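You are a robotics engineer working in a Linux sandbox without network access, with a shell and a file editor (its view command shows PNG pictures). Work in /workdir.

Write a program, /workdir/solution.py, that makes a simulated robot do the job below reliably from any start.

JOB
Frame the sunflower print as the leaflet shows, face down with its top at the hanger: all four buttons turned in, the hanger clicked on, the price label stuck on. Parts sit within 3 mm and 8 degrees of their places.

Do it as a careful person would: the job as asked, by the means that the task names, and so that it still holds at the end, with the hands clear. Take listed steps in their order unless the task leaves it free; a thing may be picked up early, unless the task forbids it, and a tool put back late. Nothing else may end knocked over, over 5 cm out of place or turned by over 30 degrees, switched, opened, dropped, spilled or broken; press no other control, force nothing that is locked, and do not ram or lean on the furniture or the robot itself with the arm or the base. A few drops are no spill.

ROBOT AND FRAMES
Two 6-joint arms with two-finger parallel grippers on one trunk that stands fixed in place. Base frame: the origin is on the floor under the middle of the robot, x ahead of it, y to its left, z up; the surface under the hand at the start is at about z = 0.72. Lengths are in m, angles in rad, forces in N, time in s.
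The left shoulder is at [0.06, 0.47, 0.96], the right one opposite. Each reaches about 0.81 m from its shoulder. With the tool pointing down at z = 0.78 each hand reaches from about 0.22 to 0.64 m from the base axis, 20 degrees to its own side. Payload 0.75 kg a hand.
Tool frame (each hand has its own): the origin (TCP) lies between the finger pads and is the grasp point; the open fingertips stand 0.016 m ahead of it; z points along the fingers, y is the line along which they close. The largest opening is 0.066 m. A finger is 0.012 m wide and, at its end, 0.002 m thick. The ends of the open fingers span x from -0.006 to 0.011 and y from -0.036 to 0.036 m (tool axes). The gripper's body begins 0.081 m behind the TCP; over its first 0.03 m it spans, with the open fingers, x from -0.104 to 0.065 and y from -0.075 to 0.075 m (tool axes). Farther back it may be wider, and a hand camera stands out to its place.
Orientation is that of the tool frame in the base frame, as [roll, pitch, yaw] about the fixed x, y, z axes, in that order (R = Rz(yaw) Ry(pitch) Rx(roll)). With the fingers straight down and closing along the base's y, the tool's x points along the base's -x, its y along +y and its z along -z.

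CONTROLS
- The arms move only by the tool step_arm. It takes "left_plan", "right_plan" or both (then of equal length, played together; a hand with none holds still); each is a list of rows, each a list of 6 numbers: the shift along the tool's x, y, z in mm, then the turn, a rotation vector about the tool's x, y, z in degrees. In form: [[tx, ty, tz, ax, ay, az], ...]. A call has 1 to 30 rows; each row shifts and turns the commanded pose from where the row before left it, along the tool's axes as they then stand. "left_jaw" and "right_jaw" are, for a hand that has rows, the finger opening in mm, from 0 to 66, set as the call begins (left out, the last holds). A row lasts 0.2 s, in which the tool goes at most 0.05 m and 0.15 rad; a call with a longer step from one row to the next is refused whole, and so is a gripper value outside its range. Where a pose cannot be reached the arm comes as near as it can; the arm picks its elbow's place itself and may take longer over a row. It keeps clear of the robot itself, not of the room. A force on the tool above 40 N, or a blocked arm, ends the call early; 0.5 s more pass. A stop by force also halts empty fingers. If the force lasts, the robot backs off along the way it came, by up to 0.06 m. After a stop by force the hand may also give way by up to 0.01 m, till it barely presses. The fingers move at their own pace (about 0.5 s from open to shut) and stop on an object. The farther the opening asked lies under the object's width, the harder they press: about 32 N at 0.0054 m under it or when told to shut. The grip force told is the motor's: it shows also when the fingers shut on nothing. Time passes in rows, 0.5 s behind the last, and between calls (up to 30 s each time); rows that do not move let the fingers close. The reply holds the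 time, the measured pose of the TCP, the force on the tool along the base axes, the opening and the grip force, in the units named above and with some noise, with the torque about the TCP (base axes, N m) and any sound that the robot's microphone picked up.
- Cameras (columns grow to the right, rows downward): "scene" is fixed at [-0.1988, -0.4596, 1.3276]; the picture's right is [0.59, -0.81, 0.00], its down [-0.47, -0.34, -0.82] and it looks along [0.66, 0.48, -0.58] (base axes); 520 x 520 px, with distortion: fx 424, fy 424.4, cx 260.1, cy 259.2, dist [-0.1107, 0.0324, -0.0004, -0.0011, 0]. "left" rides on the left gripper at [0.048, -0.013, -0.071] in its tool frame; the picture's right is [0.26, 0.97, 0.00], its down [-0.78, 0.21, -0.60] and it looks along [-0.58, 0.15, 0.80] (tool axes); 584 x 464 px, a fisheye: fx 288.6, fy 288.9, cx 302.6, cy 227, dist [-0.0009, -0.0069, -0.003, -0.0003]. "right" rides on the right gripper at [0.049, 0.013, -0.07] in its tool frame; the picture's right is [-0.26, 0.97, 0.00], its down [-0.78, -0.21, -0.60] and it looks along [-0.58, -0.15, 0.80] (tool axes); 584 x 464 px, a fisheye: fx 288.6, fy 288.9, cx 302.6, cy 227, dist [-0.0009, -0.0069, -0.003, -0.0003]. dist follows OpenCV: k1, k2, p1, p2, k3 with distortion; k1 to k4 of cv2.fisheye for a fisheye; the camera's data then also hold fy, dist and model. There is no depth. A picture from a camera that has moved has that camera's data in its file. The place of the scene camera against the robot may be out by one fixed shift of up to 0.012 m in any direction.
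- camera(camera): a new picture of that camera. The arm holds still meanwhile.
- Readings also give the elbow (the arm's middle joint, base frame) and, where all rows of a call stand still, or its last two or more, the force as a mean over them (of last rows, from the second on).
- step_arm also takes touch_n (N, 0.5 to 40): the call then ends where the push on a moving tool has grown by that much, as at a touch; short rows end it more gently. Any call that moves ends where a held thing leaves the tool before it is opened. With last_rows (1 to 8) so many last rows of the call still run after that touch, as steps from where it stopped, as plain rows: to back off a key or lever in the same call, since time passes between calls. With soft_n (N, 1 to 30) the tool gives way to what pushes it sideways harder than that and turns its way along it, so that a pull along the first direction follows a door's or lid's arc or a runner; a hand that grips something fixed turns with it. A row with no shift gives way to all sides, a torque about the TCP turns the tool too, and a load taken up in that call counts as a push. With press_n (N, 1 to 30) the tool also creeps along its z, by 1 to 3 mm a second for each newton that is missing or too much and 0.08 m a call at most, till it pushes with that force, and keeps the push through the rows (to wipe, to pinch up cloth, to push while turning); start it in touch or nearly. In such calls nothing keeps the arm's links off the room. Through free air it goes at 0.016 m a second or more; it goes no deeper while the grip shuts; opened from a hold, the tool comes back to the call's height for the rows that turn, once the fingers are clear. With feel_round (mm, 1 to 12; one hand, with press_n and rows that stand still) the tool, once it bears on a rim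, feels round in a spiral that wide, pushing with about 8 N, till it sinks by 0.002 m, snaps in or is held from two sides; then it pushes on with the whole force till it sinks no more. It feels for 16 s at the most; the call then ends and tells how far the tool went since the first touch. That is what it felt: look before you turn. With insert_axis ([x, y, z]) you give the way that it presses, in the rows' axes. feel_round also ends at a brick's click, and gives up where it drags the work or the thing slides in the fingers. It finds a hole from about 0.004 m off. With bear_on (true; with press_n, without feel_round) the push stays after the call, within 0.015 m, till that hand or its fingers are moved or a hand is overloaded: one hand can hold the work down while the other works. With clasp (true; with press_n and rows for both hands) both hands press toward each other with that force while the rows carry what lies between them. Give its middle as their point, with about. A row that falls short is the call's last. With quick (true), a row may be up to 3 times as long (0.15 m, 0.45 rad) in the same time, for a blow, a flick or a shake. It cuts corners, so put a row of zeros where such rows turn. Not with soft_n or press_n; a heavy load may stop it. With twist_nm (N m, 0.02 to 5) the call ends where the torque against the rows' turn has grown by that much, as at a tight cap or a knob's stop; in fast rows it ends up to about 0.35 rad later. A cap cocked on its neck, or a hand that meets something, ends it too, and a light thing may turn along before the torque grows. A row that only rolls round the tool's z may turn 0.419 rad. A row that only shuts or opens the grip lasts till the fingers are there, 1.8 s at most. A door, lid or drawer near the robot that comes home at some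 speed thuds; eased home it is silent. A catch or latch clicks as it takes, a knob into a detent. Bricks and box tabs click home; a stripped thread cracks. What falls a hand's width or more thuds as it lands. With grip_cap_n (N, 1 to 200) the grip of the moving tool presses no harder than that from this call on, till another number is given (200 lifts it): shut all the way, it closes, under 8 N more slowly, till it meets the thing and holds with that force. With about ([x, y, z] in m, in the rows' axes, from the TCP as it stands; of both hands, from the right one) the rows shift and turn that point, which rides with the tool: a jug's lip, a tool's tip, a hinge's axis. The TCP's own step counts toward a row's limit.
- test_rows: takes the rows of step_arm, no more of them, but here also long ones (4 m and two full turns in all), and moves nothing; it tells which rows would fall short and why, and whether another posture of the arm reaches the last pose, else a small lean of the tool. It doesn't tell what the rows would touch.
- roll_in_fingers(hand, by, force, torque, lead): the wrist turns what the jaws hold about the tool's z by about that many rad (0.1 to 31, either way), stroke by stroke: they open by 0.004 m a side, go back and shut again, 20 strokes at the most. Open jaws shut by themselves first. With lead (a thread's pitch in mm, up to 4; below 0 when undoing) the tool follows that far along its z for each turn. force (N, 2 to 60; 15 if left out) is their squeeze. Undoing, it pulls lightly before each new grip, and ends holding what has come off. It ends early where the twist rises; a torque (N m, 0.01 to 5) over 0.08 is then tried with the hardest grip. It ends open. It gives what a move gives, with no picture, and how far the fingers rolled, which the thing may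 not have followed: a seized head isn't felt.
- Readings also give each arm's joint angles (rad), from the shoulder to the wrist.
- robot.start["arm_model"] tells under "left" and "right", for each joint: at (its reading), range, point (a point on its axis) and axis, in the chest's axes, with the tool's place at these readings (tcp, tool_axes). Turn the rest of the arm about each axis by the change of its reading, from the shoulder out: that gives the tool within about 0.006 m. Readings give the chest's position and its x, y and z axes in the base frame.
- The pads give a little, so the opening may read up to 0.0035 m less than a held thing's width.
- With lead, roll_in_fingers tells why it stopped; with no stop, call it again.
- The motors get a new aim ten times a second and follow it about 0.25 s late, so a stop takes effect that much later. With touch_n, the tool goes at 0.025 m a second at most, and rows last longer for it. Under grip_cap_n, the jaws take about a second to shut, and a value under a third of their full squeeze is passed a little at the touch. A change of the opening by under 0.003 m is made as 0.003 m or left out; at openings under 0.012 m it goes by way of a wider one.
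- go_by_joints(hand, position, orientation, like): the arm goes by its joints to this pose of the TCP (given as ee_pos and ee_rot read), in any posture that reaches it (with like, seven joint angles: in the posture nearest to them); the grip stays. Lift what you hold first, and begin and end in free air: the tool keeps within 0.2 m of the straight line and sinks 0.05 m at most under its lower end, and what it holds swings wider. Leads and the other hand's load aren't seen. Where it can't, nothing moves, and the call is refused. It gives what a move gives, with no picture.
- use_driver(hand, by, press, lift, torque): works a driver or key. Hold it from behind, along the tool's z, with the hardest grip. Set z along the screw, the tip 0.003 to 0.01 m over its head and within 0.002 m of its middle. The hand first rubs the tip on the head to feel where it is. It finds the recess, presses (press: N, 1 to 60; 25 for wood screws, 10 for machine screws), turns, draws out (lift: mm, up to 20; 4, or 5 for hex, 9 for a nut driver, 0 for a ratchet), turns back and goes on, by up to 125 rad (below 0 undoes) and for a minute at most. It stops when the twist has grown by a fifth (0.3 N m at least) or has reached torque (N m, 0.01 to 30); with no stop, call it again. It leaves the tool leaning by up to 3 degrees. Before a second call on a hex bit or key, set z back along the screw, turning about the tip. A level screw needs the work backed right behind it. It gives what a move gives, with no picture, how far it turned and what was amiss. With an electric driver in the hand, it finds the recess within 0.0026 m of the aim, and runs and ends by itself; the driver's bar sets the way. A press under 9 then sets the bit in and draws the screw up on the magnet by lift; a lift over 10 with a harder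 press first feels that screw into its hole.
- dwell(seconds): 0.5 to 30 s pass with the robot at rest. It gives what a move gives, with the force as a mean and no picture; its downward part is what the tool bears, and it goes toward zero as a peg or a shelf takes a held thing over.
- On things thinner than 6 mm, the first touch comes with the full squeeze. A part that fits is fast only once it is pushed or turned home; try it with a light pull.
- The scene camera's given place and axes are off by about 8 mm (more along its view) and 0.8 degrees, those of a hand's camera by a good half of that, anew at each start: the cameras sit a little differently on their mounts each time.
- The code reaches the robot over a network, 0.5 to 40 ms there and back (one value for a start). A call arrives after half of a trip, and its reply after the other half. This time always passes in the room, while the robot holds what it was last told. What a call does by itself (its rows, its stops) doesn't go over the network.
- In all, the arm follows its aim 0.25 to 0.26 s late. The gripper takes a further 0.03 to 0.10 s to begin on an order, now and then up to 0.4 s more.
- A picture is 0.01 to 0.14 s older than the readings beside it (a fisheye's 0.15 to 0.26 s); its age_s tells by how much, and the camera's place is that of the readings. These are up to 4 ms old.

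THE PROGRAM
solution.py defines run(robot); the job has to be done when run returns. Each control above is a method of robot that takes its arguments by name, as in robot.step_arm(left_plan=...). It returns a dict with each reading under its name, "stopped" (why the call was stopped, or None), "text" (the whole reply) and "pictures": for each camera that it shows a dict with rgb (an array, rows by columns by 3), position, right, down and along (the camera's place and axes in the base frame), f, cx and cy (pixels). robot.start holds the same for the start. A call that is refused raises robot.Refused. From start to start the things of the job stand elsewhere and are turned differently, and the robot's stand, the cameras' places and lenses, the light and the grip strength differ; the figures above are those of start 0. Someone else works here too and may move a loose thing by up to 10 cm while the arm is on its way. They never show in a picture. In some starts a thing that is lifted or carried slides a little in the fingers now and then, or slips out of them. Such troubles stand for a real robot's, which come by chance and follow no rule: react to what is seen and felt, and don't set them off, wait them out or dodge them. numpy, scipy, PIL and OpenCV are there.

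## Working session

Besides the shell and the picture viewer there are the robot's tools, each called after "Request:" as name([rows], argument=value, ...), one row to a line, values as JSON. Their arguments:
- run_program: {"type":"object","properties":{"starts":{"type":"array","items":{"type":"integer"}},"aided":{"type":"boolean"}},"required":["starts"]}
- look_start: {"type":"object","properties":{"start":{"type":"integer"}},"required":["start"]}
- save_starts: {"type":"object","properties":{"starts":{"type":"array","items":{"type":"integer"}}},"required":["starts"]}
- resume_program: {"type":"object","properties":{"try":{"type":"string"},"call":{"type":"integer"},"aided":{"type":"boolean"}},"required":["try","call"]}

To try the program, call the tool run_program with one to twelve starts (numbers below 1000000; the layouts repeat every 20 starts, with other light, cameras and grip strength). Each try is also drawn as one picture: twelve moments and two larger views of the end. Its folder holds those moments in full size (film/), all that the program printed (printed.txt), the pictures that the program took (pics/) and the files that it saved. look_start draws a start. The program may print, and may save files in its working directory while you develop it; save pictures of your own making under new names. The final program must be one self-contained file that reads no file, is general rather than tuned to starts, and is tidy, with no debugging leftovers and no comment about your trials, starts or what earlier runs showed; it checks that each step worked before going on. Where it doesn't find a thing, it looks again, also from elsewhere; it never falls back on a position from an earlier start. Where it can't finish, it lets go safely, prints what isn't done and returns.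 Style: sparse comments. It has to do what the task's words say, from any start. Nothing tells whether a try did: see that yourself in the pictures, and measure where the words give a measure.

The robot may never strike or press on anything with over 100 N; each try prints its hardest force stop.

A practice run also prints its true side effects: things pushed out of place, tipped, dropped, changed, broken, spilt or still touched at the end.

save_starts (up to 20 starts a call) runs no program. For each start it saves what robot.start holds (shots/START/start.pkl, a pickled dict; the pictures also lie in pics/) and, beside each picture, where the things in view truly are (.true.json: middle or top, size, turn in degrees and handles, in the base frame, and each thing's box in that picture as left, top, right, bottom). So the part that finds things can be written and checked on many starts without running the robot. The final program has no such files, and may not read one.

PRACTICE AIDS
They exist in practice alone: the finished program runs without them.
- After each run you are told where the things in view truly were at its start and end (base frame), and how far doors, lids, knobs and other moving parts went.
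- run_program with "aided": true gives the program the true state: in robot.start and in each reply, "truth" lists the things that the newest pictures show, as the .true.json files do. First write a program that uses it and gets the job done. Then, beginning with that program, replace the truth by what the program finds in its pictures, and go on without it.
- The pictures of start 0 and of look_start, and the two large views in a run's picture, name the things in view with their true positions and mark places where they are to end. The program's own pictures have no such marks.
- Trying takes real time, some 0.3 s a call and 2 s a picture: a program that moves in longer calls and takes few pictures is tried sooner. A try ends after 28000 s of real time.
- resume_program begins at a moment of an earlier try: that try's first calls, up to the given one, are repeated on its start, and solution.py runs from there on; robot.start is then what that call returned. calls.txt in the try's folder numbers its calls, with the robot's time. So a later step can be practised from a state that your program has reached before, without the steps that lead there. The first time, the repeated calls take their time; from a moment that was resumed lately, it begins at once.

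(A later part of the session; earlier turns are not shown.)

View /workdir/v/a.png

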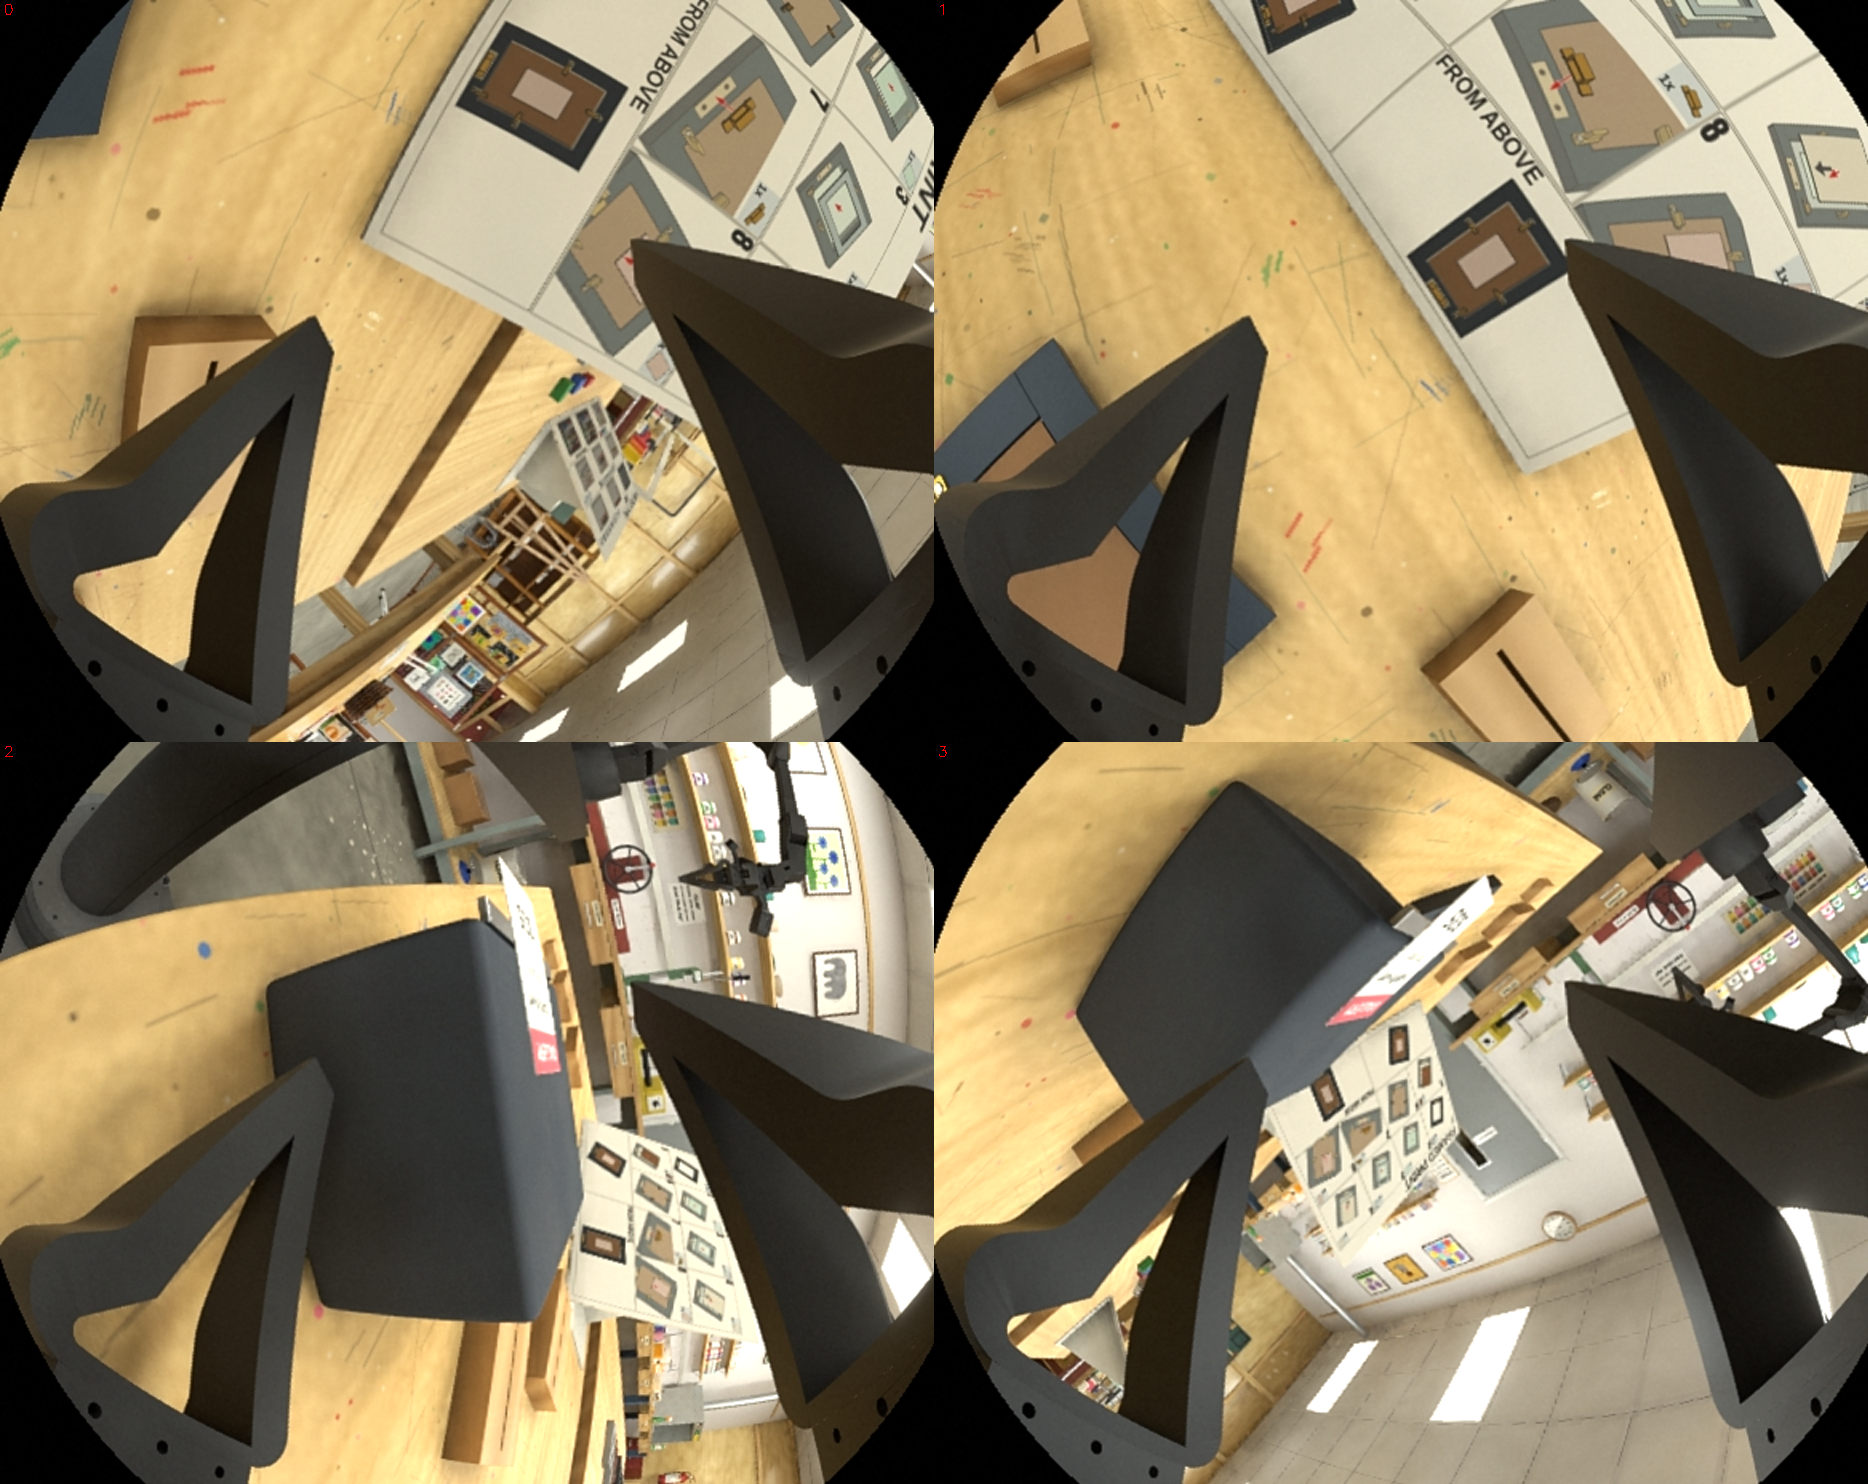

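```bash
cd /workdir && ls -la . src dev && wc -l src/*.py dev/*.py && cat src/a_geom.py src/b_arm.py
```

```text
.:
total 380
drwxr-xr-x 10 agent agent   4096 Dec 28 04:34 .
drwxr-xr-x 22 root  root    4096 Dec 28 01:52 ..
drwxr-xr-x  2 agent agent   4096 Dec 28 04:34 __pycache__
-rwxr-xr-x  1 agent agent    197 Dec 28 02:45 build.sh
drwxr-xr-x  2 agent agent   4096 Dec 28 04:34 dev
-rw-r--r--  1 agent agent    667 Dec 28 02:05 devlib.py
-rw-r--r--  1 agent agent 135527 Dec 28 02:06 err13.pkl
-rw-r--r--  1 agent agent    852 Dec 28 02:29 fake.py
-rw-r--r--  1 agent agent    603 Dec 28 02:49 kept.py
-rw-r--r--  1 agent agent   1358 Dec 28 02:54 lib.py
-rwxr-xr-x  1 agent agent    240 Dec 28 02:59 notes.sh
drwxr-xr-x  2 agent agent   4096 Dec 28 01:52 pics
drwxr-xr-x 47 agent agent   4096 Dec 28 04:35 runs
drwxr-xr-x 22 agent agent   4096 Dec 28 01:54 shots
-rw-r--r--  1 agent agent  73090 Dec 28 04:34 solution.py
drwxr-xr-x  2 agent agent   4096 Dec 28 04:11 src
drwxr-xr-x  3 agent agent   4096 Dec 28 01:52 start0
-rw-r--r--  1 agent agent   3607 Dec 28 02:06 t1.py
-rw-r--r--  1 agent agent   1868 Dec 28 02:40 t10.py
-rw-r--r--  1 agent agent   1405 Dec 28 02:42 t11.py
-rw-r--r--  1 agent agent    824 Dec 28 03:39 t12.py
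-rw-r--r--  1 agent agent   1170 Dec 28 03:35 t13.py
-rw-r--r--  1 agent agent   1131 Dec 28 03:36 t14.py
-rw-r--r--  1 agent agent    914 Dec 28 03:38 t15.py
-rw-r--r--  1 agent agent    284 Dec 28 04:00 t16.py
-rw-r--r--  1 agent agent    746 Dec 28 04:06 t17.py
-rw-r--r--  1 agent agent   1772 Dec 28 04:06 t18.py
-rw-r--r--  1 agent agent   1137 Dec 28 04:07 t19.py
-rw-r--r--  1 agent agent   2043 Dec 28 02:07 t2.py
-rw-r--r--  1 agent agent    575 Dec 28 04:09 t20.py
-rw-r--r--  1 agent agent    713 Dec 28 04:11 t21.py
-rw-r--r--  1 agent agent    459 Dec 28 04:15 t22.py
-rw-r--r--  1 agent agent    622 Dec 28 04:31 t23.py
-rw-r--r--  1 agent agent    929 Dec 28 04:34 t24.py
-rw-r--r--  1 agent agent   3561 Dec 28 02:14 t3.py
-rw-r--r--  1 agent agent   4379 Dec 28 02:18 t4.py
-rw-r--r--  1 agent agent   1100 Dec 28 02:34 t5.py
-rw-r--r--  1 agent agent   1308 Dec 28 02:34 t6.py
-rw-r--r--  1 agent agent   1390 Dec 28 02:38 t7.py
-rw-r--r--  1 agent agent    614 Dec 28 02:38 t8.py
-rw-r--r--  1 agent agent    280 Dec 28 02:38 t9.py
-rw-r--r--  1 agent agent    814 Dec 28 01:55 tile.py
-rw-r--r--  1 agent agent    327 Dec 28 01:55 truth.py
drwxr-xr-x  2 agent agent   4096 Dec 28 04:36 v

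dev:
total 100
drwxr-xr-x  2 agent agent 4096 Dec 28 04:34 .
drwxr-xr-x 10 agent agent 4096 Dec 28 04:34 ..
-rw-r--r--  1 agent agent 4695 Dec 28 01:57 base.py
-rw-r--r--  1 agent agent 1908 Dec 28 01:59 cam.py
-rw-r--r--  1 agent agent 3782 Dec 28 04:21 dbg.py
-rw-r--r--  1 agent agent 1312 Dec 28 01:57 e1.py
-rw-r--r--  1 agent agent 1629 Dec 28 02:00 e2.py
-rw-r--r--  1 agent agent 1151 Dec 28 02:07 e3.py
-rw-r--r--  1 agent agent 1505 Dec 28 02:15 e4.py
-rw-r--r--  1 agent agent 2314 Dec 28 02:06 edge.py
-rw-r--r--  1 agent agent  349 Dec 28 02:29 s1.py
-rw-r--r--  1 agent agent 1387 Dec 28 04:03 s10.py
-rw-r--r--  1 agent agent  165 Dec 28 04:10 s11.py
-rw-r--r--  1 agent agent 1598 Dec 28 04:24 s12.py
-rw-r--r--  1 agent agent 1370 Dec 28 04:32 s13.py
-rw-r--r--  1 agent agent  590 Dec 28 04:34 s14.py
-rw-r--r--  1 agent agent  807 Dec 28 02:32 s2.py
-rw-r--r--  1 agent agent 1172 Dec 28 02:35 s3.py
-rw-r--r--  1 agent agent  786 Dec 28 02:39 s4.py
-rw-r--r--  1 agent agent  711 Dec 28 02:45 s5.py
-rw-r--r--  1 agent agent  317 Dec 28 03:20 s6.py
-rw-r--r--  1 agent agent  945 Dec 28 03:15 s7.py
-rw-r--r--  1 agent agent  677 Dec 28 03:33 s8.py
-rw-r--r--  1 agent agent 1033 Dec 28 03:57 s9.py

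src:
total 88
drwxr-xr-x  2 agent agent  4096 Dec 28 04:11 .
drwxr-xr-x 10 agent agent  4096 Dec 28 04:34 ..
-rw-r--r--  1 agent agent  3308 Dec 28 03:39 a_geom.py
-rw-r--r--  1 agent agent 15490 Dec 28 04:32 b_arm.py
-rw-r--r--  1 agent agent 12999 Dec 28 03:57 c_vision.py
-rw-r--r--  1 agent agent  9385 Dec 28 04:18 d_things.py
-rw-r--r--  1 agent agent  7094 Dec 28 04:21 e_job.py
-rw-r--r--  1 agent agent 12121 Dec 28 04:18 f_sheets.py
-rw-r--r--  1 agent agent  2833 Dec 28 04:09 g_buttons.py
-rw-r--r--  1 agent agent  5488 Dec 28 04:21 h_hanger.py
  133 src/a_geom.py
  310 src/b_arm.py
  251 src/c_vision.py
  225 src/d_things.py
  138 src/e_job.py
  252 src/f_sheets.py
   61 src/g_buttons.py
  119 src/h_hanger.py
   94 dev/base.py
   34 dev/cam.py
   87 dev/dbg.py
   23 dev/e1.py
   38 dev/e2.py
   21 dev/e3.py
   22 dev/e4.py
   48 dev/edge.py
    9 dev/s1.py
   27 dev/s10.py
    5 dev/s11.py
   31 dev/s12.py
   26 dev/s13.py
   10 dev/s14.py
   14 dev/s2.py
   21 dev/s3.py
   14 dev/s4.py
   18 dev/s5.py
   11 dev/s6.py
   18 dev/s7.py
   13 dev/s8.py
   16 dev/s9.py
 2089 total
"""Frame the sunflower print with two arms, guided by the cameras on their hands."""
import itertools

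import cv2
import numpy as np
from scipy.sparse.csgraph import dijkstra
from scipy.spatial import cKDTree
from scipy.spatial.transform import Rotation

MM = 0.001
DEG = np.pi / 180
TABLE = 0.72
X, Y, Z = np.eye(3)


class Trouble(Exception):
    """A step did not go as it should."""


# ---------------------------------------------------------------- geometry

def length(v):
    return np.linalg.norm(v, axis=-1)


def unit(v):
    v = np.asarray(v, float)
    return v / (length(v)[..., None] + 1e-12)


def pose(R=np.eye(3), p=(0, 0, 0)):
    T = np.eye(4)
    T[:3, :3], T[:3, 3] = R, p
    return T


def shift(x=0.0, y=0.0, z=0.0):
    return pose(p=(x, y, z))


def turn(vector):
    return pose(Rotation.from_rotvec(vector).as_matrix())


def flat(x, y, yaw, z=TABLE):
    return shift(x, y, z) @ turn(Z * yaw)


def yaw_of(T):
    return np.arctan2(T[1, 0], T[0, 0])


def wrap(angle):
    return (angle + np.pi) % (2 * np.pi) - np.pi


def facing(z, y, p=(0, 0, 0)):
    z = unit(z)
    x = unit(np.cross(y, z))
    return pose(np.c_[x, np.cross(z, x), z], p)


def heading(azimuth, elevation):
    return np.array([np.cos(azimuth) * np.cos(elevation), np.sin(azimuth) * np.cos(elevation), np.sin(elevation)])


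def inv(T):
    return pose(T[:3, :3].T, -T[:3, :3].T @ T[:3, 3])


def apply(T, P):
    return np.asarray(P, float) @ T[:3, :3].T + T[:3, 3]


def nudge(T, step):
    return T @ shift(*step[:3]) @ turn(step[3:])


def change(A, B):
    D = inv(A) @ B
    return np.r_[D[:3, 3], Rotation.from_matrix(D[:3, :3]).as_rotvec()]


def between(poses, step):
    """Poses at even steps along straight lines through the given ones."""
    way = []
    for a, b in zip(poses, poses[1:]):
        whole = change(a, b)
        n = int(max(length(whole[:3]), 0.15 * length(whole[3:])) / step) + 1
        way += [nudge(a, whole * (k + 1) / n) for k in range(n)]
    return way


def about(point, vector):
    return shift(*point) @ turn(vector) @ shift(*-np.asarray(point))


def adjoint(T):
    R = T[:3, :3]
    return np.block([[R, np.cross(T[:3, 3], R.T).T], [np.zeros((3, 3)), R]])


def spin(axis, angle):
    i, j = (axis + 1) % 3, (axis + 2) % 3
    R = np.zeros(np.shape(angle) + (3, 3))
    R[..., axis, axis] = 1
    R[..., i, i] = R[..., j, j] = np.cos(angle)
    R[..., j, i], R[..., i, j] = np.sin(angle), -np.sin(angle)
    return R


def slab(near, far):
    """Corners of a solid between two sections (z, x0, x1, y0, y1) given in mm."""
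    return MM * np.array([[[(x, y, s[0]) for y in s[3:5]] for x in s[1:3]] for s in (near, far)])


def block(x0, x1, y0, y1, z0, z1):
    return slab((z0, x0, x1, y0, y1), (z1, x0, x1, y0, y1))


def skin(solid, step):
    """Points spread over the surface of a solid."""
    counts = [int(np.ceil(length(np.diff(solid, axis=k)).max() / step)) + 1 for k in range(3)]
    weights = [np.linspace((1, 0), (0, 1), n) for n in counts]
    points = np.einsum('ia,jb,kc,abcx->ijkx', *weights, solid)
    outer = np.ones(counts, bool)
    outer[1:-1, 1:-1, 1:-1] = False
    return points[outer]


def outside(solid, P):
    """How far points lie outside an upright block."""
    return np.maximum(solid[0, 0, 0] - P, P - solid[1, 1, 1]).max(-1)


# ---------------------------------------------------------------- the arms

UPPER, CRANK, FORE, HAND = np.hypot(0.3, 0.06), np.arctan2(0.06, 0.3), 0.3, 0.2
LOWEST = np.array([-2.0, -1.7, 0.6, -2.98, 0.25, -2.98])
HIGHEST = np.array([2.0, 1.15, 2.95, 2.98, 2.12, 2.98])
EFFORT = np.array([1.0, 1.0, 1.0, 0.5, 0.5, 0.3])
PULSE_GAIN = np.array([0.4, 0.8, 0.5, 0.35, 0.35, 0.35])
PULSE_FLOOR = np.array([1.2, 1.3, 1.5, 0.4, 0.4, 0.4])
STIFFNESS = np.array([200.0, 200.0, 250.0, 45.0, 60.0, 10.0])
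OPEN = 66 * MM
TIP = MM * np.array([4.0, 0.0, 16.0])

FINGER = [(16, -1.5, 9.5, 0, 2), (-26, -17, 17, 3, 20), (-55, -26, 33, 6, 31), (-81, -26, 33, 6, 42)]
PALM = [block(-32, 32, -75, 75, -115, -81), block(-104, 0, -28, 28, -150, -81),
        block(0, 66, -38, 38, -140, -72), block(-35, 35, -40, 40, -215, -115)]
FOREARM = block(-32, 32, -42, 42, -30, 300)
BLINKERS = [block(-26, 12, 31, 75, -40, 17), block(-26, 12, -75, -31, -40, 17)]
PEDESTAL = block(-75, 75, -75, 75, -240, 40)
DECK = block(-400, 182, -700, 700, 600, 842)


def hand_solids(gap):
    finger = [slab(a, b) + Y * gap / 2 for a, b in zip(FINGER, FINGER[1:])]
    return finger + [part * (1, -1, 1) for part in finger] + PALM


def lowest(T):
    """Midway between the fingertips' corners that lie lowest in this pose."""
    return TIP - X * 5.5 * MM * np.clip(20 * T[2, 0], -1, 1)


def links(shoulder, q):
    """Place and axes of forearm and hand, for one set of joint angles or for many."""
    q = np.moveaxis(np.asarray(q), -1, 0)
    base = spin(2, q[0])
    elbow = shoulder + UPPER * (base @ spin(1, q[1] + CRANK))[..., 2]
    fore = base @ spin(1, q[1] + q[2])
    hand = fore @ spin(2, q[3]) @ spin(1, q[4]) @ spin(2, q[5])
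    return fore, elbow, hand, elbow + FORE * fore[..., 2] + HAND * hand[..., 2]


def forward(shoulder, q):
    return pose(*links(shoulder, q)[2:])


def backward(shoulder, T):
    w = T[:3, 3] - HAND * T[:3, 2] - shoulder
    bend = np.arccos(np.clip((w @ w - UPPER ** 2 - FORE ** 2) / (2 * UPPER * FORE), -1, 1))
    lean = np.arctan2(np.hypot(w[0], w[1]), w[2]) - np.arctan2(FORE * np.sin(bend), UPPER + FORE * np.cos(bend))
    swing = np.arctan2(w[1], w[0])
    M = (spin(2, swing) @ spin(1, lean + bend)).T @ T[:3, :3]
    return np.array([swing, lean - CRANK, bend + CRANK, np.arctan2(M[1, 2], M[0, 2]),
                     np.arccos(np.clip(M[2, 2], -1, 1)), np.arctan2(M[2, 1], -M[2, 0])])


def leeway(q):
    return np.minimum(q - LOWEST, HIGHEST - q).min(-1)


class Arm:
    """One arm. Poses are those of the real fingers: the readings corrected by what the camera has shown."""

    def __init__(self, robot, side, things):
        self.robot, self.side, self.things = robot, side, things
        self.sign = 1 if side == 'left' else -1
        self.shoulder = np.array([0.06, 0.47 * self.sign, 0.96])
        self.offset, self.fingers = np.zeros(6), np.eye(4)
        self.bias, self.floor = np.zeros(6), np.zeros((2, 6))
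        self.other = self.load = self.outline = None
        self.gain, self.balanced = np.ones(3), False
        self.jaw = OPEN
        self.read(robot.start)
        self.lens = inv(self.told) @ camera_pose(robot.start['pictures'][side])
        self.mount = self.lens.copy()
        self.aim = self.told

    def read(self, reply):
        side = self.side
        self.told = pose(Rotation.from_euler('xyz', reply[side + '_ee_rot']).as_matrix(), reply[side + '_ee_pos'])
        self.raw = backward(self.shoulder, self.told)
        self.gap = reply[side + '_finger_gap']
        self.force = np.array(reply.get(side + '_mean force', reply[side + '_ft_force']))

    @property
    def q(self):
        return self.raw + self.offset

    @property
    def pose(self):
        return self.at(self.q)

    def at(self, q):
        return forward(self.shoulder, q) @ self.fingers

    def joints(self, T):
        return backward(self.shoulder, T @ inv(self.fingers))

    def solids(self):
        fore, elbow = links(self.shoulder, self.q)[:2]
        return [apply(self.pose, part) for part in hand_solids(self.gap)] + [apply(pose(fore, elbow), FOREARM)]

    def clearance(self, Q, skip=(), jaw=None, load=None):
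        """Least distance of arm and load from the room and the other arm, for each set of joint angles."""
        fore, elbow, hand, tcp = links(self.shoulder, np.atleast_2d(Q))
        local = [skin(part, 0.025) for part in hand_solids(self.jaw if jaw is None else jaw)]
        thing, grip = load or self.load or (None, None)
        if thing:
            local += [apply(grip, skin(part, 0.025)) for part in thing.solids]
        local = apply(self.fingers, np.concatenate(local))
        P = np.concatenate([local @ hand.transpose(0, 2, 1) + tcp[:, None],
                            skin(FOREARM, 0.05) @ fore.transpose(0, 2, 1) + elbow[:, None]], 1).astype(np.float32)
        room = P[..., 2].min(1) - TABLE
        blocks = [(t.pose, part) for t in self.things if t.known and t is not thing and t not in skip
                  for part in t.bulk]
        blocks += [(pose(p=arm.shoulder), PEDESTAL) for arm in (self, self.other)] + [(shift(), DECK)]
        for T, part in blocks:
            room = np.minimum(room, outside(part, apply(inv(T), P)).min(1))
        rival = cKDTree(np.concatenate([skin(part, 0.025) for part in self.other.solids()]))
        return np.minimum(room, rival.query(P, distance_upper_bound=0.08)[0].min(1) - 0.015)

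    def sync(self):
        """Make the commanded pose a known one."""
        for x, z in ((0, 0), (10, 10), (-10, 10), (20, 30)):
            T = shift(x * MM, 0, z * MM) @ forward(self.shoulder, self.raw - self.drag(self.q)[0])
            try:
                self.hear(self.robot.go_by_joints(hand=self.side, position=T[:3, 3].tolist(),
                                                  orientation=Rotation.from_matrix(T[:3, :3]).as_euler('xyz').tolist()))
            except self.robot.Refused:
                continue
            self.aim = T
            return
        raise Trouble('the %s arm is stuck' % self.side)

    def hear(self, reply):
        self.read(reply)
        self.other.read(reply)

    def play(self, aims, jaw=None, **options):
        """Send joint aims as rows. Tells whether all of them ran."""
        self.jaw = self.jaw if jaw is None else jaw
        rows, poses = [], [self.aim]
        for q in aims:
            last = poses[-1]
            whole = change(last, forward(self.shoulder, q - self.offset))
            parts = int(max(length(whole[:3]) / 0.048, length(whole[3:]) / 0.145)) + 1
            poses += [nudge(last, whole * (k + 1) / parts) for k in range(parts)]
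        for a, b in zip(poses, poses[1:]):
            rows.append((change(a, b) / np.repeat([MM, DEG], 3)).tolist())
        for k in range(0, len(rows), 30):
            reply = self.robot.step_arm(**{self.side + '_plan': rows[k:k + 30], self.side + '_jaw': self.jaw / MM},
                                        **options)
            self.hear(reply)
            self.aim = poses[min(k + 30, len(rows))]
            if reply['stopped'] or 'out of reach' in reply['text']:
                self.sync()
                return False
        return True

    def drag(self, q):
        """How far the joints sag past their aims at these angles, and how far friction holds them back."""
        fore, _, hand, tcp = links(np.zeros(3), q)
        reach, lever = length((tcp - 0.1 * hand[:, 2])[:2]), np.cross(hand[:, 2], -Z)
        sag = [-1.4, 60 * reach - 2, 3, 10 * lever @ fore[:, 2], 6 * lever @ fore @ spin(2, q[3])[:, 1], 0]
        return MM * np.array(sag) + self.bias, MM * np.array([2.5, 7 + 28 * reach, 6.8, 1.8, 3.3, 2.5])

    def follow(self, path, jaw=None, free=True, **options):
        """Run through joint angles, each aim led by the friction that the joint has to overcome."""
        path = np.array([self.q] + list(path))
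        ahead = path[np.minimum(np.arange(1, len(path)) + 1, len(path) - 1)]
        behind = path[np.maximum(np.arange(1, len(path)) - 3, 0)]
        lead = np.tanh((ahead - behind) / (3 * MM))
        sag, friction = np.moveaxis([self.drag(q) for q in path[1:]], 1, 0)
        aims = path[1:] - sag + friction * lead
        done = self.play(list(aims) + [aims[-1], path[-1] - sag[-1]], jaw, **options)
        if done and free:
            self.bias += 0.4 * np.clip(self.q - path[-1], -0.012, 0.012) * np.abs(lead[-1])
        return done

    def line(self, goal, step=0.01, jaw=None, **options):
        return self.through(between([self.pose, goal], step), jaw, **options)

    def through(self, poses, jaw=None, **options):
        path = np.array([self.joints(T) for T in poses])
        if leeway(path).min() < -0.07 or np.abs(np.diff([self.q, *path], axis=0)).max() > 0.6:
            raise Trouble('the %s arm cannot follow that line' % self.side)
        return self.follow(path, jaw, **options)

    def jacobian(self, point=TIP):
        q = self.q
        return np.array([apply(self.at(q + 1e-4 * e), point) - apply(self.at(q), point) for e in np.eye(6)]).T / 1e-4

    def strain(self, force):
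        """How far the joints' aims must lie past their angles for the fingertips to push with that force."""
        give = force @ self.jacobian() / STIFFNESS
        return give + np.clip(give, -self.drag(self.q)[1], self.drag(self.q)[1])

    def grip(self, jaw, rows=3):
        self.play([self.q - self.drag(self.q)[0]] * rows, jaw)

    def settle(self, goal, point=TIP, within=0.5 * MM, tries=8):
        """Work a point of the hand onto its place by short pulses, which move a sticking joint a little."""
        for _ in range(tries):
            q, miss = self.q, apply(goal, point) - apply(self.pose, point)
            wrist = (self.joints(goal) - q)[3:]
            wrist[np.abs(wrist) < 6 * MM] = 0
            if length(miss) < within and not wrist.any():
                break
            J = self.jacobian(point)
            want = np.r_[np.linalg.solve(J[:, :3], miss - J[:, 3:] @ wrist), wrist]
            step = np.clip(want, -0.02, 0.02) * (np.abs(want) * length(J.T) > within / 2.5)
            step[3:] = np.clip(wrist, -0.02, 0.02)
            way, (sag, friction) = ((step > 0).astype(int), np.arange(6)), self.drag(q)
            pulse = np.sign(step) * np.maximum(PULSE_FLOOR * friction + self.floor[way], 0) + step / PULSE_GAIN
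            if not self.play([q - sag + pulse, q - sag + step]):
                break
            short = np.abs(step) - (self.q - q) * np.sign(step)
            self.floor[way] = np.clip(self.floor[way] + np.clip(0.5 * short / PULSE_GAIN, -0.004, 0.004), -0.012, 0.012)
        return length(apply(goal, point) - apply(self.pose, point))

    def route(self, goal, margin, skip=()):
        """Corners of a free way in joint space, from a roadmap whose edges are checked on demand."""
        ends = np.array([self.q, goal])
        slack = np.maximum(margin - self.clearance(ends, skip) + 2 * MM, 0)

        def free(a, b):
            Q = np.linspace(a, b, int(length((b - a) * EFFORT) / 0.03) + 3)
            near = np.exp(-length((Q[:, None] - ends) * EFFORT) / 0.15) @ slack
            return (self.clearance(Q, skip) > margin - near).all()

        if free(*ends):
            return ends
        random = np.random.default_rng(0)
        for spread in (0.25, 0.5, 0.9):
            mix = random.uniform(size=(150, 1))
            nodes = mix * ends[0] + (1 - mix) * ends[1] + random.normal(size=(150, 6)) * spread
            nodes = nodes[leeway(nodes) > 0]
            nodes = np.r_[ends, nodes[self.clearance(nodes, skip) > margin + 0.01]]
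            cost = length((nodes[:, None] - nodes) * EFFORT) + 0.1
            cost[0, 1] = cost[1, 0] = np.inf
            sound = set()
            for _ in range(120):
                far, before = dijkstra(cost, indices=1, return_predecessors=True)
                if np.isinf(far[0]):
                    break
                way = [0]
                while way[-1] != 1:
                    way.append(before[way[-1]])
                for a, b in zip(way, way[1:]):
                    if (a, b) not in sound and not free(nodes[a], nodes[b]):
                        cost[a, b] = cost[b, a] = np.inf
                        break
                    sound.add((a, b))
                else:
                    return nodes[way]
        raise Trouble('no free way for the %s arm' % self.side)

    def travel(self, goal, jaw=None, margin=0.02, skip=()):
        self.jaw = self.jaw if jaw is None else jaw
        corners = self.route(goal, margin, skip)
        path, pace = [], 0.07 if self.load else 0.1
        for a, b in zip(corners, corners[1:]):
            n = int(length((b - a) * np.maximum(EFFORT, 0.8)) / pace * 1.25) + 2
            s = np.arange(1, n + 1) / n
            path += list(a + (s - 0.1 * np.sin(2 * np.pi * s))[:, None] * (b - a))
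        if not self.follow(path):
            raise Trouble('the %s arm was stopped on its way' % self.side)

    def ease(self, poses, skip=(), jaw=None, load=None, margin=0.008):
        """How comfortably the arm passes through these poses; below zero if it cannot."""
        Q = np.array([self.joints(T) for T in poses])
        spare = leeway(Q).min()
        if spare < 0 or np.abs(np.diff(Q, axis=0)).max(initial=0) > 1.5:
            return -1.0
        room = self.clearance(Q, skip, jaw, load).min() - margin
        return min(spare, 0.5) + 15 * min(room, 0.02) if room > 0 else room

    def look(self):
        return View(self, self.robot.camera(camera=self.side)['pictures'][self.side])

    def vantage(self, points, azimuth, elevation, distance, roll=None, skip=(), margin=0.02):
        """Joint angles from which the camera has a free view of some points, as nearly from that direction as can be."""
        camera = inv(self.fingers) @ self.mount
        sight = inv(facing(SIGHT, Y, camera[:3, 3]))
        points = np.atleast_2d(points)
        middle, wanted, now = points.mean(0), heading(azimuth, elevation), self.q
        rival = cKDTree(np.concatenate([skin(part, 0.025) for part in self.other.solids()]))
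        options = []
        for da, de, far in itertools.product((0, -20, 20, -45, 45, -80, 80), (0, -12, 12, -25), (1, 1.25, 1.6)):
            way = heading(azimuth + da * DEG, elevation + de * DEG)
            eye = middle + way * distance * far
            if rival.query(np.linspace(eye, middle + 0.04 * way, 12))[0].min() < 0.02:
                continue
            for angle in np.arange(0, 360, 30) * DEG:
                T = facing(-way, heading(angle, 0), eye) @ sight
                q = self.joints(T)
                if leeway(q) > 0:
                    rays = unit(apply(inv(T @ camera), points))
                    hidden = shadowed(apply(inv(T), points), camera[:3, 3], BLINKERS)
                    hidden |= (rays[:, 2] < 0.6) | (np.abs(rays[:, 1]) > 0.65)
                    cost = 2.5 * length(way - wanted) + 1.5 * (far - 1) + 3 * max(0.25 - leeway(q), 0) + 4 * hidden.mean()
                    cost += 0.15 * length((q - now) * EFFORT) + (0 if roll is None else 0.3 * abs(q[5] - roll))
                    options.append((cost, q))
        Q = np.array([q for _, q in sorted(options, key=lambda option: option[0])])
        for k in range(0, len(Q), 40):
            free = self.clearance(Q[k:k + 40], skip) > margin
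            if free.any():
                return Q[k + free.argmax()]
        raise Trouble('the %s camera finds no place to look from' % self.side)
```

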